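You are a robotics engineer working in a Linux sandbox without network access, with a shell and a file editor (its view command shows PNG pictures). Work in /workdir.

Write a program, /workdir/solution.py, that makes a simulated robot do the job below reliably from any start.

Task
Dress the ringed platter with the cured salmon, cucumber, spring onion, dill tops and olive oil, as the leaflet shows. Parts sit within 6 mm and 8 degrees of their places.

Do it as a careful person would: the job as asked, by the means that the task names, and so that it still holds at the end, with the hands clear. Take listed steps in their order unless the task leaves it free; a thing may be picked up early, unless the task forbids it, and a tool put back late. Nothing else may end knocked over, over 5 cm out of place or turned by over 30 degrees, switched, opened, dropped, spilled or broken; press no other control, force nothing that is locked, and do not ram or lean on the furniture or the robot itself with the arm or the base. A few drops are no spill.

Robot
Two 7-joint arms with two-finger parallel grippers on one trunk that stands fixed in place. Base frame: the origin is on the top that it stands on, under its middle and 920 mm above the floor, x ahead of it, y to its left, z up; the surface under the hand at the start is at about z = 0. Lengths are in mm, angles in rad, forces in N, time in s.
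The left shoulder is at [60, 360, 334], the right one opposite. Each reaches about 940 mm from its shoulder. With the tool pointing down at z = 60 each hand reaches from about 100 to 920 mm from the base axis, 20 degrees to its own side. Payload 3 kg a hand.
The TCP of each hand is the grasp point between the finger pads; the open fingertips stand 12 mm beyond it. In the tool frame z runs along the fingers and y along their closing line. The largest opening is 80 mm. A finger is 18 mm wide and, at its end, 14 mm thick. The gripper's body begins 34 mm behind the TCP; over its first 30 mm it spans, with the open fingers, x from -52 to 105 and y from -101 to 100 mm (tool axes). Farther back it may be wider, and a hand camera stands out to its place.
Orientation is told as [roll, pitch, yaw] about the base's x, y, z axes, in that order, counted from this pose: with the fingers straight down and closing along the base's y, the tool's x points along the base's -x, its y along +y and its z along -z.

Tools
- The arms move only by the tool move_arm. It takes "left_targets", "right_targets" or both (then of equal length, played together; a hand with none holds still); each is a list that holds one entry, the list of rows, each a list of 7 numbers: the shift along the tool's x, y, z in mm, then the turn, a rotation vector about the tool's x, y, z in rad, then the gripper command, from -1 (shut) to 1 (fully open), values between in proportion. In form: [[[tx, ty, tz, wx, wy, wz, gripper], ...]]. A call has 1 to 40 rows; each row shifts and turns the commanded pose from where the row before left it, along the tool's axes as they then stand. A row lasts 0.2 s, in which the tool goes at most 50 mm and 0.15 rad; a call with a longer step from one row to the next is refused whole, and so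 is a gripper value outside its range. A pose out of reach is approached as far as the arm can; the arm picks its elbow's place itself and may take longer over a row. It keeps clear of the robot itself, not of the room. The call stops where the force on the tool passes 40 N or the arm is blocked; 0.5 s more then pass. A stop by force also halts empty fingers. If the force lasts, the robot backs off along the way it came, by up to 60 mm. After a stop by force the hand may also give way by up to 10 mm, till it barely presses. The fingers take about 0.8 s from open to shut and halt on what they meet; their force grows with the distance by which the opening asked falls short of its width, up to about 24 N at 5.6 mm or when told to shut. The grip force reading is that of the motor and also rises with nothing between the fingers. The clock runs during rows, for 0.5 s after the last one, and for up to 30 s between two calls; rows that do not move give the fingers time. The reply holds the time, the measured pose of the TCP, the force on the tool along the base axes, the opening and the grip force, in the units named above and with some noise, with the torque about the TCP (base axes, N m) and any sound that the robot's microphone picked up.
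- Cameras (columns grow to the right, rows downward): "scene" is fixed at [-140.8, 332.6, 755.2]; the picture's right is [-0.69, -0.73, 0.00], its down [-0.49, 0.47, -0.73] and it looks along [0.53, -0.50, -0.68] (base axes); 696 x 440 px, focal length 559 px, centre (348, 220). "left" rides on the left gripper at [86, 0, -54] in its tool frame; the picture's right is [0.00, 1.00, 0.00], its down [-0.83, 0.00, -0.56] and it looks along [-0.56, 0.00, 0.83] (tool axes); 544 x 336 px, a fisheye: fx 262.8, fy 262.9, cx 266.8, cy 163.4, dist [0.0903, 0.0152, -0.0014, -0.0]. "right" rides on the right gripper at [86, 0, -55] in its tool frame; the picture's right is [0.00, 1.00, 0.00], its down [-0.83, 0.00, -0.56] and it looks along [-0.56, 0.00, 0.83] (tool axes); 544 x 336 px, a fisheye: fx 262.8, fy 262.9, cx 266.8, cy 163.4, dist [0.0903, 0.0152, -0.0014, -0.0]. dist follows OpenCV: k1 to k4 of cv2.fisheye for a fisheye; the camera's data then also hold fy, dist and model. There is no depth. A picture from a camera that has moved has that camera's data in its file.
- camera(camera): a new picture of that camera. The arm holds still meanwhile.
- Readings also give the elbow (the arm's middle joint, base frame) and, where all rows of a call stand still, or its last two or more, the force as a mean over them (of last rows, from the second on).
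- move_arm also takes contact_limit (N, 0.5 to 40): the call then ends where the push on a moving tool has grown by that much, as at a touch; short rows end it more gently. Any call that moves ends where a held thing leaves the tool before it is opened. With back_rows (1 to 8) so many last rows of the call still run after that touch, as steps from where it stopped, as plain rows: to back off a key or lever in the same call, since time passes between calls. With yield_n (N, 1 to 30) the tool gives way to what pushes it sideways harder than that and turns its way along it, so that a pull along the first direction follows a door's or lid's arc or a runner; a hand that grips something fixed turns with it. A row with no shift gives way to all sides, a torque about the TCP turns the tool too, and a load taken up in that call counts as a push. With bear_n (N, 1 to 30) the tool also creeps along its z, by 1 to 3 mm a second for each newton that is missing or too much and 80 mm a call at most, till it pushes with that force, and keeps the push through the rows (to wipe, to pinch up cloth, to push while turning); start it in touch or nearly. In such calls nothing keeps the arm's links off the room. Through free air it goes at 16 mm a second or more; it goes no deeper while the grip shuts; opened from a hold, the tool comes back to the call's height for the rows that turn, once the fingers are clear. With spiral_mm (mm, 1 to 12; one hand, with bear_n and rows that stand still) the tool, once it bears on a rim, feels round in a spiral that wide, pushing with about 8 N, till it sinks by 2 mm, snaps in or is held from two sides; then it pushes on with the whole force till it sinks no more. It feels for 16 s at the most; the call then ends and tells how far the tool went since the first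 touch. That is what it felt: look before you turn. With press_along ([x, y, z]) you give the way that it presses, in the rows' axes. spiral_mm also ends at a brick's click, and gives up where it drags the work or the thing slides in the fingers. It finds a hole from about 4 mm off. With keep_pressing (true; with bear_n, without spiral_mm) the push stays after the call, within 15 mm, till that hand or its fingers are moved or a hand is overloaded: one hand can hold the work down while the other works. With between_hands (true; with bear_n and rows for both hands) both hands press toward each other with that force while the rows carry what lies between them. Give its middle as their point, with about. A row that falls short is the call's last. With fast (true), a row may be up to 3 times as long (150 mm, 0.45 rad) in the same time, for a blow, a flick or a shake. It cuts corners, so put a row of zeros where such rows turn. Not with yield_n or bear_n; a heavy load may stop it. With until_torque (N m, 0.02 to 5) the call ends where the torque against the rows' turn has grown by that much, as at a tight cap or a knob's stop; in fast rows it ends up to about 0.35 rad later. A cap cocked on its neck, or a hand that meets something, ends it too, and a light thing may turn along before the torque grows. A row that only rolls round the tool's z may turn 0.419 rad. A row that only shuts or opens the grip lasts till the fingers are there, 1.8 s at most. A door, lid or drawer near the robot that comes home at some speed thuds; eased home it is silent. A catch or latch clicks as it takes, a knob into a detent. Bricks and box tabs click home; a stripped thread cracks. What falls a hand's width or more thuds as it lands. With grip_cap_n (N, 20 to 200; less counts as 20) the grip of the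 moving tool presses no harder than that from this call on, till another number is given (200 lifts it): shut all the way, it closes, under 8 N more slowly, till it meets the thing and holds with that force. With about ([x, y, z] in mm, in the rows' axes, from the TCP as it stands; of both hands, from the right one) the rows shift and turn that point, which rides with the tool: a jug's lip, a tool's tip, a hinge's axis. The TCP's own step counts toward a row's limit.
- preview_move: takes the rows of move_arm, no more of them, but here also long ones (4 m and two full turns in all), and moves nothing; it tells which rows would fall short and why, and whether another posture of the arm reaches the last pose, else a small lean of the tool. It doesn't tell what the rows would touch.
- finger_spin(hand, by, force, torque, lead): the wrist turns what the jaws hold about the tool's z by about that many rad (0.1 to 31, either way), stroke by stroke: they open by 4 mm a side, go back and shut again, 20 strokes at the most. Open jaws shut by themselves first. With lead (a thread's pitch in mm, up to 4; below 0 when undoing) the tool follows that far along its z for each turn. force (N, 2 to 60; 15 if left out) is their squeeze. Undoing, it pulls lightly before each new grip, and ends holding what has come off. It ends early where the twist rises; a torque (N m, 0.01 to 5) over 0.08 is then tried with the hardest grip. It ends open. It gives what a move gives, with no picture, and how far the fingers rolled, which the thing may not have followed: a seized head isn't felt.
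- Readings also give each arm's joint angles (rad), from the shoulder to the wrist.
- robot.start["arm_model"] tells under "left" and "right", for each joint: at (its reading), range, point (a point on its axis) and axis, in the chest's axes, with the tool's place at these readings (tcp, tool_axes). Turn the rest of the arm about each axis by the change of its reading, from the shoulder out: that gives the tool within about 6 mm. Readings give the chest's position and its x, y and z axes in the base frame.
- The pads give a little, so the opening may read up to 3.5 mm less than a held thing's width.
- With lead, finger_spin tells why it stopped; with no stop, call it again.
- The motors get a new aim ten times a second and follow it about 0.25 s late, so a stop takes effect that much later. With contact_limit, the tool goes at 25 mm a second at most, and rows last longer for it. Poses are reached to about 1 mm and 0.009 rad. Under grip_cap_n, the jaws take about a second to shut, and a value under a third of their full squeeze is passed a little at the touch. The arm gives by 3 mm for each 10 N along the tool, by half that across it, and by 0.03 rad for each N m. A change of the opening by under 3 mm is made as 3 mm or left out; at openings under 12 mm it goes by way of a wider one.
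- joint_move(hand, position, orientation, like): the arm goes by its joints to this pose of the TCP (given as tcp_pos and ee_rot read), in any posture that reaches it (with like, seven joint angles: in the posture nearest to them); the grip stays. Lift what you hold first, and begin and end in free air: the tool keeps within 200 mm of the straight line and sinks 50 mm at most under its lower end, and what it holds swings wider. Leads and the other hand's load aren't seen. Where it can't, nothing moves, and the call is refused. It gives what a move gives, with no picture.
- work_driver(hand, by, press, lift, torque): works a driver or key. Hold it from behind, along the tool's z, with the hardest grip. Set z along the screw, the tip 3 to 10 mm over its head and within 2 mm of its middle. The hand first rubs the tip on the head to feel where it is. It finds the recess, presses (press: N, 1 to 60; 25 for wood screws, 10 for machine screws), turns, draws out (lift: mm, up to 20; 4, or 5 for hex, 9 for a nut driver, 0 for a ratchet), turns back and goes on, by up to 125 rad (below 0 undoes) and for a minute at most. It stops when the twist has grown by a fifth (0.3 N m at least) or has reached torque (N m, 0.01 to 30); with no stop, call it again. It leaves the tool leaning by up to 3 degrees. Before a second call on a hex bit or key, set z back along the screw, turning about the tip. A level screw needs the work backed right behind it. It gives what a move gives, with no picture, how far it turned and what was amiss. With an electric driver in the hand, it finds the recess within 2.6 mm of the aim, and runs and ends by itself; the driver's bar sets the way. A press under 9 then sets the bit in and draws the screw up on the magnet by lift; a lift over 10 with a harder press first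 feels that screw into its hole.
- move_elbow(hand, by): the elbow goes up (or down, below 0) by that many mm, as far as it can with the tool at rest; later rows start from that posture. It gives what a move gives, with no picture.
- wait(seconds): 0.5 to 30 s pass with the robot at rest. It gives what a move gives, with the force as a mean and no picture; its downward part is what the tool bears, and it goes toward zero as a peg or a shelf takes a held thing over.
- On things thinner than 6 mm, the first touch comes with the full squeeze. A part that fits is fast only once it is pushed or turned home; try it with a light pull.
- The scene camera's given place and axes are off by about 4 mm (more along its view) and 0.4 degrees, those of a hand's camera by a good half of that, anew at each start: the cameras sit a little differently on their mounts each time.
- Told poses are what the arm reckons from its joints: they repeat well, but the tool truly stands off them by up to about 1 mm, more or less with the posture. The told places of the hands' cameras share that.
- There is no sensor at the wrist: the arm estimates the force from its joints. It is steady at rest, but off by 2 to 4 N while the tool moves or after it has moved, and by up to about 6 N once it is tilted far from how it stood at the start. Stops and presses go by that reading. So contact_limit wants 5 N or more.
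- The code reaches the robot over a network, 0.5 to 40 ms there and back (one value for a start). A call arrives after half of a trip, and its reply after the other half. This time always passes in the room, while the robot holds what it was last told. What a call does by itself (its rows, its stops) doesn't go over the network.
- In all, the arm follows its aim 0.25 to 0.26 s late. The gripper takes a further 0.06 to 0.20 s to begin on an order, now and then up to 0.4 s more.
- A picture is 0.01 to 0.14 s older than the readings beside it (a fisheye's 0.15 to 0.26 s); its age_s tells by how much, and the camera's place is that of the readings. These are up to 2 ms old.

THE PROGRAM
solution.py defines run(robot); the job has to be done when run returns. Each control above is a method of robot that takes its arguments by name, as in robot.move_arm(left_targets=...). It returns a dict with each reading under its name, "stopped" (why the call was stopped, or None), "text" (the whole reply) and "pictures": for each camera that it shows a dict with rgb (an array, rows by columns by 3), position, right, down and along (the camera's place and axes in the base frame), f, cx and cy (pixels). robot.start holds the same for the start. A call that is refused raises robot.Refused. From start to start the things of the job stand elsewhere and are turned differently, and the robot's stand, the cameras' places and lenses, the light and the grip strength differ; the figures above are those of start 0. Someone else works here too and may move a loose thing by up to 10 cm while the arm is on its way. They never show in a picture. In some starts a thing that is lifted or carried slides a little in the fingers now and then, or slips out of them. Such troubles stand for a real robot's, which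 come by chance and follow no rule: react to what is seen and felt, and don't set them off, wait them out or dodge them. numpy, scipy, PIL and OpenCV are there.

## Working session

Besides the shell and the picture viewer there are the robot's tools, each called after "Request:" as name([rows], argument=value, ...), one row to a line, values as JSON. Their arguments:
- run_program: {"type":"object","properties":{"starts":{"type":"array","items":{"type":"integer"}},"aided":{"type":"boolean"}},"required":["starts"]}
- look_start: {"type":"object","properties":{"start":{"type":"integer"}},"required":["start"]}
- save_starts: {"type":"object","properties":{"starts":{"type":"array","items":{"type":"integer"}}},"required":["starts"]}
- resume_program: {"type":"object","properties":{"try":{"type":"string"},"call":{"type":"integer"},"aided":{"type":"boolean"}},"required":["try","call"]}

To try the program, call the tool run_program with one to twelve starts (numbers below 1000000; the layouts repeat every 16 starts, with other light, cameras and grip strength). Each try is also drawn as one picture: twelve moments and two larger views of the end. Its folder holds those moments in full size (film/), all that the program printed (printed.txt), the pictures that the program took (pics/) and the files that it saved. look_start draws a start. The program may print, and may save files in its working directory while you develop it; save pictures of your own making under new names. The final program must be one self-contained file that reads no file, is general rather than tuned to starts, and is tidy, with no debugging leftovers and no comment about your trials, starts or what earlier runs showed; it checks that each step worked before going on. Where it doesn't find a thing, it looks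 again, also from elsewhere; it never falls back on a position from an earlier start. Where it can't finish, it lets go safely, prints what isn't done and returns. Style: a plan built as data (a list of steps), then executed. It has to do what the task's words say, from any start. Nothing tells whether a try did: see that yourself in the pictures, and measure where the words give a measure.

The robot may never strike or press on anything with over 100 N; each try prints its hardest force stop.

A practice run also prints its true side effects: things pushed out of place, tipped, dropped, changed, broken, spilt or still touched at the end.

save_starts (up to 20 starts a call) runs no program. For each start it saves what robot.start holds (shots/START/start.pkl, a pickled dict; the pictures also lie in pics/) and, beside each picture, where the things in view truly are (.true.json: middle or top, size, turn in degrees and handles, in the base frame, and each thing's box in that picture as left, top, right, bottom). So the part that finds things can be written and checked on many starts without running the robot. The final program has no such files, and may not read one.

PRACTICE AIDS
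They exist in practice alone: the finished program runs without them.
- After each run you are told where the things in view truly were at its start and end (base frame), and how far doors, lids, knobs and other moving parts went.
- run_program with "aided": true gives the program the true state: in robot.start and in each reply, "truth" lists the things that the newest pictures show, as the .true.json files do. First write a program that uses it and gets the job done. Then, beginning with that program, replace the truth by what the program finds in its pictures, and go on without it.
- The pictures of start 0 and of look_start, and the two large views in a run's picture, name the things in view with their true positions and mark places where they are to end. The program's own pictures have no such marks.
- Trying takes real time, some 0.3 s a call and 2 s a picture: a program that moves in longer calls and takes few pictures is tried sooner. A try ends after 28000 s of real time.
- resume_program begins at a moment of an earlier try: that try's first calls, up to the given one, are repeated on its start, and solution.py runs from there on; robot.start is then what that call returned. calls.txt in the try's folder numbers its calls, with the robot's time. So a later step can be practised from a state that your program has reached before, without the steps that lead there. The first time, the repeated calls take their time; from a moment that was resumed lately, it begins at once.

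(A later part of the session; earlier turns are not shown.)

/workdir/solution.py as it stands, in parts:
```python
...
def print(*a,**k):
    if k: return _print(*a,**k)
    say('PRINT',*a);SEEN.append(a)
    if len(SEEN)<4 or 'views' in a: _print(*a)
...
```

Request:
run_program(starts=[257,259,261,264,266,268,269,270,271,276,278,288], aided=true)

```text
start 257: the program ran to its end; ended at 143 s after 78 calls; force stops 0; side effects: none; picture: runs/081_start257/film.png
truly, at the start (base frame, mm): ringed platter middle [350.0, -120.0, 7.0], turned -90.0 degrees; cucumber cup middle [175.0, -95.0, 13.0], turned -100.0 degrees; salmon roll middle [248.0, -438.0, 15.0], turned 76.0 degrees; dill top middle [548.0, 189.0, 6.0], turned 168.0 degrees; cucumber ribbon curl middle [273.0, 159.0, 22.0], turned -90.0 degrees; spring onion brush middle [495.0, 138.0, 37.0], turned -90.0 degrees; cucumber cup middle [190.0, 149.0, 21.0], turned -101.0 degrees; salmon roll middle [203.0, -200.0, 15.0], turned -179.0 degrees; dill top middle [393.0, 139.0, 6.0], turned 6.0 degrees; cucumber ribbon curl middle [337.0, 94.0, 14.0], turned -174.0 degrees; spring onion brush middle [495.0, 74.0, 37.0], turned -90.0 degrees; cucumber cup middle [420.0, 41.0, 13.0], turned -56.0 degrees; salmon roll middle [242.0, -323.0, 23.0], turned -83.0 degrees; dill top middle [512.0, -203.0, 6.0], turned -102.0 degrees; cucumber ribbon curl middle [378.0, -281.0, 22.0], turned 80.0 degrees; spring onion brush middle [495.0, 10.0, 37.0], turned -90.0 degrees
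truly, at the end (base frame, mm): ringed platter middle [350.0, -120.0, 7.0], turned -90.0 degrees; cucumber cup middle [175.0, -95.0, 13.0], turned -100.0 degrees; salmon roll middle [248.0, -438.0, 15.0], turned 76.0 degrees; dill top middle [548.0, 189.0, 6.0], turned 168.0 degrees; cucumber ribbon curl middle [273.0, 159.0, 22.0], turned -90.0 degrees; spring onion brush middle [495.0, 138.0, 37.0], turned -90.0 degrees; cucumber cup middle [190.0, 149.0, 21.0], turned -101.0 degrees; salmon roll middle [203.0, -200.0, 15.0], turned -179.0 degrees; dill top middle [393.0, 139.0, 6.0], turned 6.0 degrees; cucumber ribbon curl middle [337.0, 94.0, 14.0], turned -174.0 degrees; spring onion brush middle [495.0, 74.0, 37.0], turned -90.0 degrees; cucumber cup middle [420.0, 41.0, 13.0], turned -56.0 degrees; salmon roll middle [242.0, -323.0, 23.0], turned -83.0 degrees; dill top middle [512.0, -203.0, 6.0], turned -102.0 degrees; cucumber ribbon curl middle [378.0, -281.0, 22.0], turned 80.0 degrees; spring onion brush middle [495.0, 10.0, 37.0], turned -90.0 degrees
0 views 282 s

start 259: the program ran to its end; ended at 684 s after 520 calls; force stops 0; side effects: none; picture: runs/081_start259/film.png
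truly, at the start (base frame, mm): ringed platter middle [346.0, -125.0, 7.0], turned -90.0 degrees; cucumber cup middle [424.0, 61.0, 13.0], turned 153.0 degrees; salmon roll middle [481.0, -317.0, 15.0], turned -171.0 degrees; dill top middle [588.0, 167.0, 6.0], turned -166.0 degrees; cucumber ribbon curl middle [432.0, 153.0, 14.0], turned -95.0 degrees; spring onion brush middle [495.0, 138.0, 37.0], turned -90.0 degrees; cucumber cup middle [212.0, 95.0, 21.0], turned -65.0 degrees; salmon roll middle [235.0, -407.0, 23.0], turned 20.0 degrees; dill top middle [359.0, 98.0, 6.0], turned -152.0 degrees; cucumber ribbon curl middle [313.0, 158.0, 19.0], turned -178.0 degrees; spring onion brush middle [495.0, 74.0, 37.0], turned -90.0 degrees; cucumber cup middle [212.0, 31.0, 21.0], turned -40.0 degrees; salmon roll middle [316.0, -367.0, 23.0], turned -130.0 degrees; dill top middle [356.0, 30.0, 6.0], turned -147.0 degrees; cucumber ribbon curl middle [175.0, -90.0, 14.0], turned -85.0 degrees; spring onion brush middle [495.0, 10.0, 37.0], turned -90.0 degrees
truly, at the end (base frame, mm): ringed platter middle [346.0, -125.0, 7.0], turned -90.0 degrees; cucumber cup middle [424.0, 61.0, 13.0], turned 153.0 degrees; salmon roll middle [482.0, -319.0, 15.0], turned -103.0 degrees; dill top middle [588.0, 167.0, 6.0], turned -166.0 degrees; cucumber ribbon curl middle [432.0, 153.0, 14.0], turned -95.0 degrees; spring onion brush middle [495.0, 138.0, 37.0], turned -90.0 degrees; salmon roll middle [235.0, -407.0, 23.0], turned 20.0 degrees; dill top middle [359.0, 98.0, 6.0], turned -152.0 degrees; cucumber ribbon curl middle [313.0, 158.0, 19.0], turned -178.0 degrees; spring onion brush middle [495.0, 74.0, 37.0], turned -90.0 degrees; cucumber cup middle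 [212.0, 31.0, 21.0], turned -40.0 degrees; salmon roll middle [346.0, -423.0, 22.0], turned 173.0 degrees; dill top middle [356.0, 30.0, 6.0], turned -147.0 degrees; cucumber ribbon curl middle [175.0, -90.0, 14.0], turned -85.0 degrees; spring onion brush middle [495.0, 10.0, 37.0], turned -90.0 degrees; olive oil dish middle [358.0, -316.0, 22.0], turned -97.0 degrees
B [ 481. -318.   15.] A [ 317. -367.   23.] fail 0 views 729 s

start 261: the program ran to its end; ended at 707 s after 538 calls; force stops 0; side effects: none; picture: runs/081_start261/film.png
truly, at the start (base frame, mm): ringed platter middle [350.0, -120.0, 7.0], turned -90.0 degrees; cucumber cup middle [363.0, 144.0, 13.0], turned 175.0 degrees; salmon roll middle [179.0, -99.0, 15.0], turned 8.0 degrees; dill top middle [428.0, 150.0, 6.0], turned -105.0 degrees; cucumber ribbon curl middle [409.0, 71.0, 14.0], turned 41.0 degrees; spring onion brush middle [495.0, 138.0, 37.0], turned -90.0 degrees; cucumber cup middle [191.0, 129.0, 21.0], turned 127.0 degrees; salmon roll middle [176.0, -186.0, 15.0], turned -40.0 degrees; dill top middle [591.0, 118.0, 6.0], turned 120.0 degrees; cucumber ribbon curl middle [273.0, 95.0, 22.0], turned -20.0 degrees; spring onion brush middle [495.0, 74.0, 37.0], turned -90.0 degrees; cucumber cup middle [212.0, 31.0, 21.0], turned -40.0 degrees; salmon roll middle [514.0, -208.0, 15.0], turned 169.0 degrees; dill top middle [443.0, -309.0, 6.0], turned -94.0 degrees; cucumber ribbon curl middle [273.0, 31.0, 22.0], turned 50.0 degrees; spring onion brush middle [495.0, 10.0, 37.0], turned -90.0 degrees
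truly, at the end (base frame, mm): ringed platter middle [350.0, -120.0, 7.0], turned -90.0 degrees; cucumber cup middle [363.0, 144.0, 13.0], turned 175.0 degrees; salmon roll middle [152.0, -61.0, 14.0], turned 59.0 degrees; dill top middle [428.0, 150.0, 6.0], turned -105.0 degrees; cucumber ribbon curl middle [409.0, 71.0, 14.0], turned 41.0 degrees; spring onion brush middle [495.0, 138.0, 37.0], turned -90.0 degrees; cucumber cup middle [191.0, 129.0, 21.0], turned 127.0 degrees; salmon roll middle [132.0, -148.0, 14.0], turned 47.0 degrees; dill top middle [591.0, 118.0, 6.0], turned 120.0 degrees; cucumber ribbon curl middle [273.0, 95.0, 22.0], turned -20.0 degrees; spring onion brush middle [495.0, 74.0, 37.0], turned -90.0 degrees; cucumber cup middle [212.0, 31.0, 21.0], turned -40.0 degrees; salmon roll middle [514.0, -210.0, 15.0], turned -61.0 degrees; dill top middle [443.0, -309.0, 6.0], turned -94.0 degrees; cucumber ribbon curl middle [273.0, 31.0, 22.0], turned 50.0 degrees; spring onion brush middle [495.0, 10.0, 37.0], turned -90.0 degrees
C [ 515. -209.   15.] A [ 177. -185.   15.] fail B [179. -98.  15.] fail 0 views 763 s

start 264: the program ran to its end; ended at 1328 s after 1062 calls; force stops 0; side effects: bites roll1 broken; picture: runs/081_start264/film.png
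truly, at the start (base frame, mm): ringed platter middle [350.0, -170.0, 7.0], turned -90.0 degrees; cucumber cup middle [203.0, 76.0, 21.0], turned 11.0 degrees; salmon roll middle [191.0, -461.0, 19.0], turned -120.0 degrees; dill top middle [512.0, -97.0, 6.0], turned 22.0 degrees; cucumber ribbon curl middle [620.0, 89.0, 14.0], turned 120.0 degrees; spring onion brush middle [498.0, 112.0, 37.0], turned -88.0 degrees; cucumber cup middle [425.0, -1.0, 13.0], turned 41.0 degrees; salmon roll middle [510.0, -307.0, 15.0], turned 73.0 degrees; dill top middle [391.0, 90.0, 6.0], turned 115.0 degrees; cucumber ribbon curl middle [304.0, 36.0, 22.0], turned -94.0 degrees; spring onion brush middle [500.0, 48.0, 37.0], turned -88.0 degrees; cucumber cup middle [175.0, -147.0, 13.0], turned -26.0 degrees; salmon roll middle [454.0, -426.0, 15.0], turned 60.0 degrees; dill top middle [501.0, -185.0, 6.0], turned -20.0 degrees; cucumber ribbon curl middle [188.0, -270.0, 14.0], turned -155.0 degrees; spring onion brush middle [503.0, -16.0, 37.0], turned -88.0 degrees
truly, at the end (base frame, mm): ringed platter middle [350.0, -170.0, 7.0], turned -90.0 degrees; cucumber cup middle [203.0, 76.0, 21.0], turned 11.0 degrees; salmon roll middle [191.0, -461.0, 19.0], turned -120.0 degrees; dill top middle [512.0, -97.0, 6.0], turned 22.0 degrees; cucumber ribbon curl middle [620.0, 89.0, 14.0], turned 120.0 degrees; spring onion brush middle [498.0, 112.0, 37.0], turned -88.0 degrees; cucumber cup middle [425.0, -1.0, 13.0], turned 41.0 degrees; salmon roll middle [509.0, -307.0, 15.0], turned 93.0 degrees; dill top middle [391.0, 90.0, 6.0], turned 115.0 degrees; cucumber ribbon curl middle [304.0, 36.0, 22.0], turned -94.0 degrees; spring onion brush middle [500.0, 48.0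, 37.0], turned -88.0 degrees; cucumber cup middle [175.0, -147.0, 13.0], turned -26.0 degrees; salmon roll middle [454.0, -427.0, 15.0], turned -67.0 degrees; dill top middle [501.0, -185.0, 6.0], turned -20.0 degrees; cucumber ribbon curl middle [188.0, -270.0, 14.0], turned -155.0 degrees; spring onion brush middle [503.0, -16.0, 37.0], turned -88.0 degrees
B [ 453. -426.   15.] C [ 509. -307.   15.] 0 views 1241 s

start 266: the program ran to its end; ended at 1115 s after 868 calls; force stops 0; side effects: none; picture: runs/081_start266/film.png
truly, at the start (base frame, mm): ringed platter middle [350.0, -120.0, 7.0], turned -90.0 degrees; cucumber cup middle [269.0, 145.0, 21.0], turned 144.0 degrees; salmon roll middle [500.0, -215.0, 15.0], turned -93.0 degrees; dill top middle [624.0, 143.0, 6.0], turned -67.0 degrees; cucumber ribbon curl middle [348.0, 132.0, 14.0], turned 114.0 degrees; spring onion brush middle [506.0, 143.0, 37.0], turned -88.0 degrees; cucumber cup middle [168.0, 8.0, 18.0], turned 116.0 degrees; salmon roll middle [354.0, -317.0, 23.0], turned 174.0 degrees; dill top middle [418.0, 125.0, 6.0], turned 13.0 degrees; cucumber ribbon curl middle [516.0, -99.0, 14.0], turned 142.0 degrees; spring onion brush middle [509.0, 79.0, 37.0], turned -88.0 degrees; cucumber cup middle [186.0, -146.0, 13.0], turned -37.0 degrees; salmon roll middle [490.0, -288.0, 15.0], turned -11.0 degrees; dill top middle [403.0, 64.0, 6.0], turned -83.0 degrees; cucumber ribbon curl middle [271.0, 55.0, 22.0], turned 34.0 degrees; spring onion brush middle [511.0, 15.0, 37.0], turned -88.0 degrees
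truly, at the end (base frame, mm): ringed platter middle [350.0, -120.0, 7.0], turned -90.0 degrees; cucumber cup middle [269.0, 145.0, 21.0], turned 144.0 degrees; salmon roll middle [502.0, -215.0, 15.0], turned -14.0 degrees; dill top middle [624.0, 143.0, 6.0], turned -67.0 degrees; cucumber ribbon curl middle [348.0, 132.0, 14.0], turned 114.0 degrees; spring onion brush middle [506.0, 143.0, 37.0], turned -88.0 degrees; cucumber cup middle [168.0, 8.0, 18.0], turned 116.0 degrees; salmon roll middle [385.0, -324.0, 23.0], turned -176.0 degrees; dill top middle [418.0, 125.0, 6.0], turned 13.0 degrees; cucumber ribbon curl middle [516.0, -99.0, 14.0], turned 142.0 degrees; spring onion brush middle [509.0, 79.0, 37.0], turned -88.0 degrees; cucumber cup middle [186.0, -146.0, 13.0], turned -37.0 degrees; salmon roll middle [489.0, -288.0, 15.0], turned -50.0 degrees; dill top middle [403.0, 64.0, 6.0], turned -83.0 degrees; cucumber ribbon curl middle [271.0, 55.0, 22.0], turned 34.0 degrees; spring onion brush middle [511.0, 15.0, 37.0], turned -88.0 degrees
A [ 489. -288.   15.] C [ 500. -216.   15.] B [ 353. -318.   23.] fail 0 views 1107 s

start 268: the program ran to its end; ended at 770 s after 562 calls; force stops 0; side effects: bites roll2 broken; picture: runs/081_start268/film.png
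truly, at the start (base frame, mm): ringed platter middle [350.0, -120.0, 7.0], turned -90.0 degrees; cucumber cup middle [200.0, 109.0, 21.0], turned -49.0 degrees; salmon roll middle [507.0, -298.0, 15.0], turned 121.0 degrees; dill top middle [516.0, 168.0, 6.0], turned 99.0 degrees; cucumber ribbon curl middle [380.0, 63.0, 14.0], turned -10.0 degrees; spring onion brush middle [462.0, 175.0, 37.0], turned -93.0 degrees; cucumber cup middle [173.0, -143.0, 13.0], turned -145.0 degrees; salmon roll middle [171.0, -268.0, 15.0], turned -4.0 degrees; dill top middle [516.0, -126.0, 6.0], turned 144.0 degrees; cucumber ribbon curl middle [299.0, 79.0, 22.0], turned 3.0 degrees; spring onion brush middle [458.0, 111.0, 37.0], turned -93.0 degrees; cucumber cup middle [287.0, 150.0, 21.0], turned 56.0 degrees; salmon roll middle [412.0, -271.0, 23.0], turned 45.0 degrees; dill top middle [384.0, 148.0, 6.0], turned -38.0 degrees; cucumber ribbon curl middle [189.0, -61.0, 14.0], turned 24.0 degrees; spring onion brush middle [455.0, 47.0, 37.0], turned -93.0 degrees
truly, at the end (base frame, mm): ringed platter middle [350.0, -120.0, 7.0], turned -90.0 degrees; cucumber cup middle [200.0, 109.0, 21.0], turned -49.0 degrees; salmon roll middle [505.0, -300.0, 15.0], turned 177.0 degrees; dill top middle [516.0, 168.0, 6.0], turned 99.0 degrees; cucumber ribbon curl middle [380.0, 63.0, 14.0], turned -10.0 degrees; spring onion brush middle [462.0, 175.0, 37.0], turned -93.0 degrees; cucumber cup middle [173.0, -143.0, 13.0], turned -145.0 degrees; salmon roll middle [171.0, -268.0, 15.0], turned -4.0 degrees; dill top middle [516.0, -126.0, 6.0], turned 144.0 degrees; cucumber ribbon curl middle [299.0, 79.0, 22.0], turned 3.0 degrees; spring onion brush middle [458.0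, 111.0, 37.0], turned -93.0 degrees; cucumber cup middle [287.0, 150.0, 21.0], turned 56.0 degrees; salmon roll middle [411.0, -272.0, 23.0], turned 56.0 degrees; dill top middle [384.0, 148.0, 6.0], turned -38.0 degrees; cucumber ribbon curl middle [189.0, -61.0, 14.0], turned 24.0 degrees; spring onion brush middle [455.0, 47.0, 37.0], turned -93.0 degrees
C [ 506. -300.   15.] B [ 412. -271.   23.] fail 0 views 815 s

start 269: the program ran to its end; ended at 1311 s after 1067 calls; force stops 1, the hardest at 40 N; side effects: bites roll2 broken; picture: runs/081_start269/film.png
truly, at the start (base frame, mm): ringed platter middle [350.0, -120.0, 7.0], turned -90.0 degrees; cucumber cup middle [212.0, 159.0, 21.0], turned -90.0 degrees; salmon roll middle [183.0, -313.0, 23.0], turned -119.0 degrees; dill top middle [596.0, 86.0, 6.0], turned 79.0 degrees; cucumber ribbon curl middle [420.0, 134.0, 14.0], turned 51.0 degrees; spring onion brush middle [495.0, 138.0, 37.0], turned -90.0 degrees; cucumber cup middle [212.0, 95.0, 21.0], turned -65.0 degrees; salmon roll middle [426.0, -305.0, 15.0], turned 102.0 degrees; dill top middle [339.0, 148.0, 6.0], turned 43.0 degrees; cucumber ribbon curl middle [394.0, 53.0, 14.0], turned -173.0 degrees; spring onion brush middle [495.0, 74.0, 37.0], turned -90.0 degrees; cucumber cup middle [189.0, -72.0, 13.0], turned -80.0 degrees; salmon roll middle [512.0, -102.0, 15.0], turned 33.0 degrees; dill top middle [612.0, 193.0, 6.0], turned 138.0 degrees; cucumber ribbon curl middle [320.0, 43.0, 18.0], turned -99.0 degrees; spring onion brush middle [495.0, 10.0, 37.0], turned -90.0 degrees
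truly, at the end (base frame, mm): ringed platter middle [350.0, -120.0, 7.0], turned -90.0 degrees; cucumber cup middle [212.0, 159.0, 21.0], turned -90.0 degrees; salmon roll middle [183.0, -313.0, 23.0], turned -119.0 degrees; dill top middle [596.0, 86.0, 6.0], turned 79.0 degrees; cucumber ribbon curl middle [420.0, 134.0, 14.0], turned 51.0 degrees; spring onion brush middle [495.0, 138.0, 37.0], turned -90.0 degrees; cucumber cup middle [212.0, 95.0, 21.0], turned -65.0 degrees; salmon roll middle [425.0, -306.0, 15.0], turned -155.0 degrees; dill top middle [339.0, 148.0, 6.0], turned 43.0 degrees; cucumber ribbon curl middle [394.0, 53.0, 14.0], turned -173.0 degrees; spring onion brush middle [495.0, 74.0, 37.0], turned -90.0 degrees; cucumber cup middle [189.0, -72.0, 13.0], turned -80.0 degrees; salmon roll middle [511.0, -100.0, 15.0], turned 0.0 degrees; dill top middle [612.0, 193.0, 6.0], turned 138.0 degrees; cucumber ribbon curl middle [320.0, 43.0, 18.0], turned -99.0 degrees; spring onion brush middle [495.0, 10.0, 37.0], turned -90.0 degrees
B [ 426. -306.   15.] A [ 511. -101.   15.] 0 views 1264 s

start 270: the program ran to its end; ended at 131 s after 76 calls; force stops 0; side effects: none; picture: runs/081_start270/film.png
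truly, at the start (base frame, mm): ringed platter middle [350.0, -170.0, 7.0], turned -90.0 degrees; cucumber cup middle [212.0, 109.0, 21.0], turned -90.0 degrees; salmon roll middle [171.0, -335.0, 15.0], turned 32.0 degrees; dill top middle [537.0, 42.0, 6.0], turned -31.0 degrees; cucumber ribbon curl middle [273.0, 109.0, 22.0], turned -90.0 degrees; spring onion brush middle [495.0, 88.0, 37.0], turned -90.0 degrees; cucumber cup middle [176.0, -6.0, 21.0], turned 72.0 degrees; salmon roll middle [180.0, -445.0, 15.0], turned 158.0 degrees; dill top middle [680.0, 84.0, 6.0], turned -67.0 degrees; cucumber ribbon curl middle [321.0, 10.0, 18.0], turned -15.0 degrees; spring onion brush middle [495.0, 24.0, 37.0], turned -90.0 degrees; cucumber cup middle [411.0, 39.0, 13.0], turned -31.0 degrees; salmon roll middle [360.0, -433.0, 23.0], turned -172.0 degrees; dill top middle [454.0, 135.0, 6.0], turned 173.0 degrees; cucumber ribbon curl middle [178.0, -157.0, 14.0], turned -107.0 degrees; spring onion brush middle [495.0, -40.0, 37.0], turned -90.0 degrees
truly, at the end (base frame, mm): ringed platter middle [350.0, -170.0, 7.0], turned -90.0 degrees; cucumber cup middle [212.0, 109.0, 21.0], turned -90.0 degrees; salmon roll middle [171.0, -335.0, 15.0], turned 32.0 degrees; dill top middle [537.0, 42.0, 6.0], turned -31.0 degrees; cucumber ribbon curl middle [273.0, 109.0, 22.0], turned -90.0 degrees; spring onion brush middle [495.0, 88.0, 37.0], turned -90.0 degrees; cucumber cup middle [176.0, -6.0, 21.0], turned 72.0 degrees; salmon roll middle [180.0, -445.0, 15.0], turned 158.0 degrees; dill top middle [680.0, 84.0, 6.0], turned -67.0 degrees; cucumber ribbon curl middle [321.0, 10.0, 18.0], turned -15.0 degrees; spring onion brush middle [495.0,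 24.0, 37.0], turned -90.0 degrees; cucumber cup middle [411.0, 39.0, 13.0], turned -31.0 degrees; salmon roll middle [360.0, -433.0, 23.0], turned -172.0 degrees; dill top middle [454.0, 135.0, 6.0], turned 173.0 degrees; cucumber ribbon curl middle [178.0, -157.0, 14.0], turned -107.0 degrees; spring onion brush middle [495.0, -40.0, 37.0], turned -90.0 degrees
0 views 224 s

start 271: the program ran to its end; ended at 1061 s after 853 calls; force stops 0; side effects: none; picture: runs/081_start271/film.png
truly, at the start (base frame, mm): ringed platter middle [350.0, -120.0, 7.0], turned -90.0 degrees; cucumber cup middle [212.0, 159.0, 21.0], turned -90.0 degrees; salmon roll middle [489.0, -283.0, 15.0], turned -1.0 degrees; dill top middle [593.0, 116.0, 6.0], turned 75.0 degrees; cucumber ribbon curl middle [280.0, 130.0, 22.0], turned -177.0 degrees; spring onion brush middle [498.0, 138.0, 37.0], turned -89.0 degrees; cucumber cup middle [386.0, 153.0, 13.0], turned 90.0 degrees; salmon roll middle [260.0, -343.0, 23.0], turned -169.0 degrees; dill top middle [397.0, 70.0, 6.0], turned 69.0 degrees; cucumber ribbon curl middle [180.0, -173.0, 14.0], turned 61.0 degrees; spring onion brush middle [499.0, 74.0, 37.0], turned -89.0 degrees; cucumber cup middle [187.0, 45.0, 21.0], turned 44.0 degrees; salmon roll middle [444.0, -300.0, 15.0], turned 175.0 degrees; dill top middle [525.0, -221.0, 6.0], turned -118.0 degrees; cucumber ribbon curl middle [312.0, 47.0, 20.0], turned -11.0 degrees; spring onion brush middle [501.0, 10.0, 37.0], turned -89.0 degrees
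truly, at the end (base frame, mm): ringed platter middle [350.0, -120.0, 7.0], turned -90.0 degrees; cucumber cup middle [212.0, 159.0, 21.0], turned -90.0 degrees; salmon roll middle [529.0, -281.0, 15.0], turned -1.0 degrees; dill top middle [593.0, 116.0, 6.0], turned 75.0 degrees; cucumber ribbon curl middle [280.0, 130.0, 22.0], turned -177.0 degrees; spring onion brush middle [498.0, 138.0, 37.0], turned -89.0 degrees; cucumber cup middle [386.0, 153.0, 13.0], turned 90.0 degrees; salmon roll middle [283.0, -357.0, 23.0], turned -159.0 degrees; dill top middle [397.0, 70.0, 6.0], turned 69.0 degrees; cucumber ribbon curl middle [180.0, -173.0, 14.0], turned 61.0 degrees; spring onion brush middle [499.0, 74.0, 37.0], turned -89.0 degrees; cucumber cup middle [187.0, 45.0, 21.0], turned 44.0 degrees; salmon roll middle [443.0, -300.0, 15.0], turned -135.0 degrees; dill top middle [525.0, -221.0, 6.0], turned -118.0 degrees; cucumber ribbon curl middle [312.0, 47.0, 20.0], turned -11.0 degrees; spring onion brush middle [501.0, 10.0, 37.0], turned -89.0 degrees
A [ 489. -282.   15.] fail B [ 444. -300.   15.] C [ 261. -343.   23.] fail 0 views 1068 s

start 276: the program ran to its end; ended at 196 s after 128 calls; force stops 0; side effects: none; picture: runs/081_start276/film.png
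truly, at the start (base frame, mm): ringed platter middle [350.0, -120.0, 7.0], turned -90.0 degrees; cucumber cup middle [212.0, 159.0, 21.0], turned -90.0 degrees; salmon roll middle [172.0, -257.0, 15.0], turned -176.0 degrees; dill top middle [630.0, 136.0, 6.0], turned -85.0 degrees; cucumber ribbon curl middle [379.0, 66.0, 14.0], turned -179.0 degrees; spring onion brush middle [495.0, 138.0, 37.0], turned -90.0 degrees; cucumber cup middle [212.0, 95.0, 21.0], turned -65.0 degrees; salmon roll middle [184.0, -403.0, 15.0], turned 93.0 degrees; dill top middle [518.0, -60.0, 6.0], turned 107.0 degrees; cucumber ribbon curl middle [189.0, -140.0, 14.0], turned -68.0 degrees; spring onion brush middle [495.0, 74.0, 37.0], turned -90.0 degrees; cucumber cup middle [183.0, 3.0, 21.0], turned -160.0 degrees; salmon roll middle [271.0, -439.0, 15.0], turned 116.0 degrees; dill top middle [442.0, 192.0, 6.0], turned -34.0 degrees; cucumber ribbon curl middle [311.0, 50.0, 20.0], turned -58.0 degrees; spring onion brush middle [495.0, 10.0, 37.0], turned -90.0 degrees
truly, at the end (base frame, mm): ringed platter middle [350.0, -120.0, 7.0], turned -90.0 degrees; cucumber cup middle [212.0, 159.0, 21.0], turned -90.0 degrees; salmon roll middle [172.0, -257.0, 15.0], turned -176.0 degrees; dill top middle [630.0, 136.0, 6.0], turned -85.0 degrees; cucumber ribbon curl middle [379.0, 66.0, 14.0], turned -179.0 degrees; spring onion brush middle [495.0, 138.0, 37.0], turned -90.0 degrees; cucumber cup middle [212.0, 95.0, 21.0], turned -65.0 degrees; salmon roll middle [184.0, -403.0, 15.0], turned 93.0 degrees; dill top middle [518.0, -60.0, 6.0], turned 107.0 degrees; cucumber ribbon curl middle [189.0, -140.0, 14.0], turned -68.0 degrees; spring onion brush middle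 [495.0, 74.0, 37.0], turned -90.0 degrees; cucumber cup middle [183.0, 3.0, 21.0], turned -160.0 degrees; salmon roll middle [249.0, -376.0, 23.0], turned 47.0 degrees; dill top middle [442.0, 192.0, 6.0], turned -34.0 degrees; cucumber ribbon curl middle [311.0, 50.0, 20.0], turned -58.0 degrees; spring onion brush middle [495.0, 10.0, 37.0], turned -90.0 degrees
C [ 270. -439.   15.] fail 0 views 319 s

start 278: the program ran to its end; ended at 1335 s after 1055 calls; force stops 0; side effects: bites roll2 broken; picture: runs/081_start278/film.png
truly, at the start (base frame, mm): ringed platter middle [350.0, -320.0, 7.0], turned -90.0 degrees; cucumber cup middle [193.0, -296.0, 13.0], turned -80.0 degrees; salmon roll middle [304.0, -565.0, 23.0], turned 128.0 degrees; dill top middle [425.0, -144.0, 6.0], turned -48.0 degrees; cucumber ribbon curl middle [357.0, -138.0, 14.0], turned -79.0 degrees; spring onion brush middle [509.0, -48.0, 37.0], turned -89.0 degrees; cucumber cup middle [173.0, -83.0, 19.0], turned 103.0 degrees; salmon roll middle [186.0, -406.0, 15.0], turned -117.0 degrees; dill top middle [433.0, -51.0, 6.0], turned 95.0 degrees; cucumber ribbon curl middle [342.0, -58.0, 14.0], turned 106.0 degrees; spring onion brush middle [510.0, -112.0, 37.0], turned -89.0 degrees; cucumber cup middle [174.0, -162.0, 20.0], turned -74.0 degrees; salmon roll middle [495.0, -596.0, 15.0], turned -75.0 degrees; dill top middle [527.0, -269.0, 6.0], turned 154.0 degrees; cucumber ribbon curl middle [273.0, -169.0, 22.0], turned 50.0 degrees; spring onion brush middle [511.0, -176.0, 37.0], turned -89.0 degrees
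truly, at the end (base frame, mm): ringed platter middle [350.0, -320.0, 7.0], turned -90.0 degrees; cucumber cup middle [193.0, -296.0, 13.0], turned -80.0 degrees; salmon roll middle [303.0, -567.0, 23.0], turned -132.0 degrees; dill top middle [425.0, -144.0, 6.0], turned -48.0 degrees; cucumber ribbon curl middle [357.0, -138.0, 14.0], turned -79.0 degrees; spring onion brush middle [509.0, -48.0, 37.0], turned -89.0 degrees; cucumber cup middle [173.0, -83.0, 19.0], turned 103.0 degrees; salmon roll middle [186.0, -406.0, 15.0], turned -117.0 degrees; dill top middle [433.0, -51.0, 6.0], turned 95.0 degrees; cucumber ribbon curl middle [342.0, -58.0, 14.0], turned 106.0 degrees; spring onion brush middle [510.0, -112.0, 37.0], turned -89.0 degrees; cucumber cup middle [174.0, -162.0, 20.0], turned -74.0 degrees; salmon roll middle [496.0, -595.0, 15.0], turned 99.0 degrees; dill top middle [527.0, -269.0, 6.0], turned 154.0 degrees; cucumber ribbon curl middle [273.0, -169.0, 22.0], turned 50.0 degrees; spring onion brush middle [511.0, -176.0, 37.0], turned -89.0 degrees
C [ 496. -595.   15.] B [ 303. -566.   23.] 0 views 1283 s

start 288: the program ran to its end; ended at 717 s after 566 calls; force stops 0; side effects: bites roll0 broken; bites roll2 broken; picture: runs/081_start288/film.png
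truly, at the start (base frame, mm): ringed platter middle [350.0, -220.0, 7.0], turned -90.0 degrees; cucumber cup middle [212.0, 59.0, 21.0], turned -90.0 degrees; salmon roll middle [254.0, -463.0, 23.0], turned -114.0 degrees; dill top middle [574.0, 72.0, 6.0], turned 127.0 degrees; cucumber ribbon curl middle [411.0, 10.0, 14.0], turned 14.0 degrees; spring onion brush middle [495.0, 38.0, 37.0], turned -90.0 degrees; cucumber cup middle [322.0, -66.0, 17.0], turned -176.0 degrees; salmon roll middle [186.0, -335.0, 14.0], turned 8.0 degrees; dill top middle [501.0, -139.0, 6.0], turned 79.0 degrees; cucumber ribbon curl middle [193.0, -112.0, 19.0], turned 158.0 degrees; spring onion brush middle [495.0, -26.0, 37.0], turned -90.0 degrees; cucumber cup middle [181.0, -247.0, 13.0], turned 95.0 degrees; salmon roll middle [469.0, -391.0, 15.0], turned 18.0 degrees; dill top middle [493.0, -328.0, 6.0], turned 35.0 degrees; cucumber ribbon curl middle [345.0, -1.0, 14.0], turned 5.0 degrees; spring onion brush middle [495.0, -90.0, 37.0], turned -90.0 degrees
truly, at the end (base frame, mm): ringed platter middle [350.0, -220.0, 7.0], turned -90.0 degrees; cucumber cup middle [212.0, 59.0, 21.0], turned -90.0 degrees; salmon roll middle [245.0, -382.0, 21.0], turned -148.0 degrees; dill top middle [574.0, 72.0, 6.0], turned 127.0 degrees; cucumber ribbon curl middle [411.0, 10.0, 14.0], turned 14.0 degrees; spring onion brush middle [495.0, 38.0, 37.0], turned -90.0 degrees; cucumber cup middle [322.0, -66.0, 17.0], turned -176.0 degrees; salmon roll middle [186.0, -335.0, 14.0], turned 8.0 degrees; dill top middle [501.0, -139.0, 6.0], turned 79.0 degrees; cucumber ribbon curl middle [193.0, -112.0, 19.0], turned 158.0 degrees; spring onion brush middle [495.0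, -26.0, 37.0], turned -90.0 degrees; cucumber cup middle [181.0, -247.0, 13.0], turned 95.0 degrees; salmon roll middle [468.0, -391.0, 15.0], turned -160.0 degrees; dill top middle [493.0, -328.0, 6.0], turned 35.0 degrees; cucumber ribbon curl middle [345.0, -1.0, 14.0], turned 5.0 degrees; spring onion brush middle [495.0, -90.0, 37.0], turned -90.0 degrees
B [ 469. -391.   15.] C [ 255. -463.   23.] fail 0 views 775 s
```

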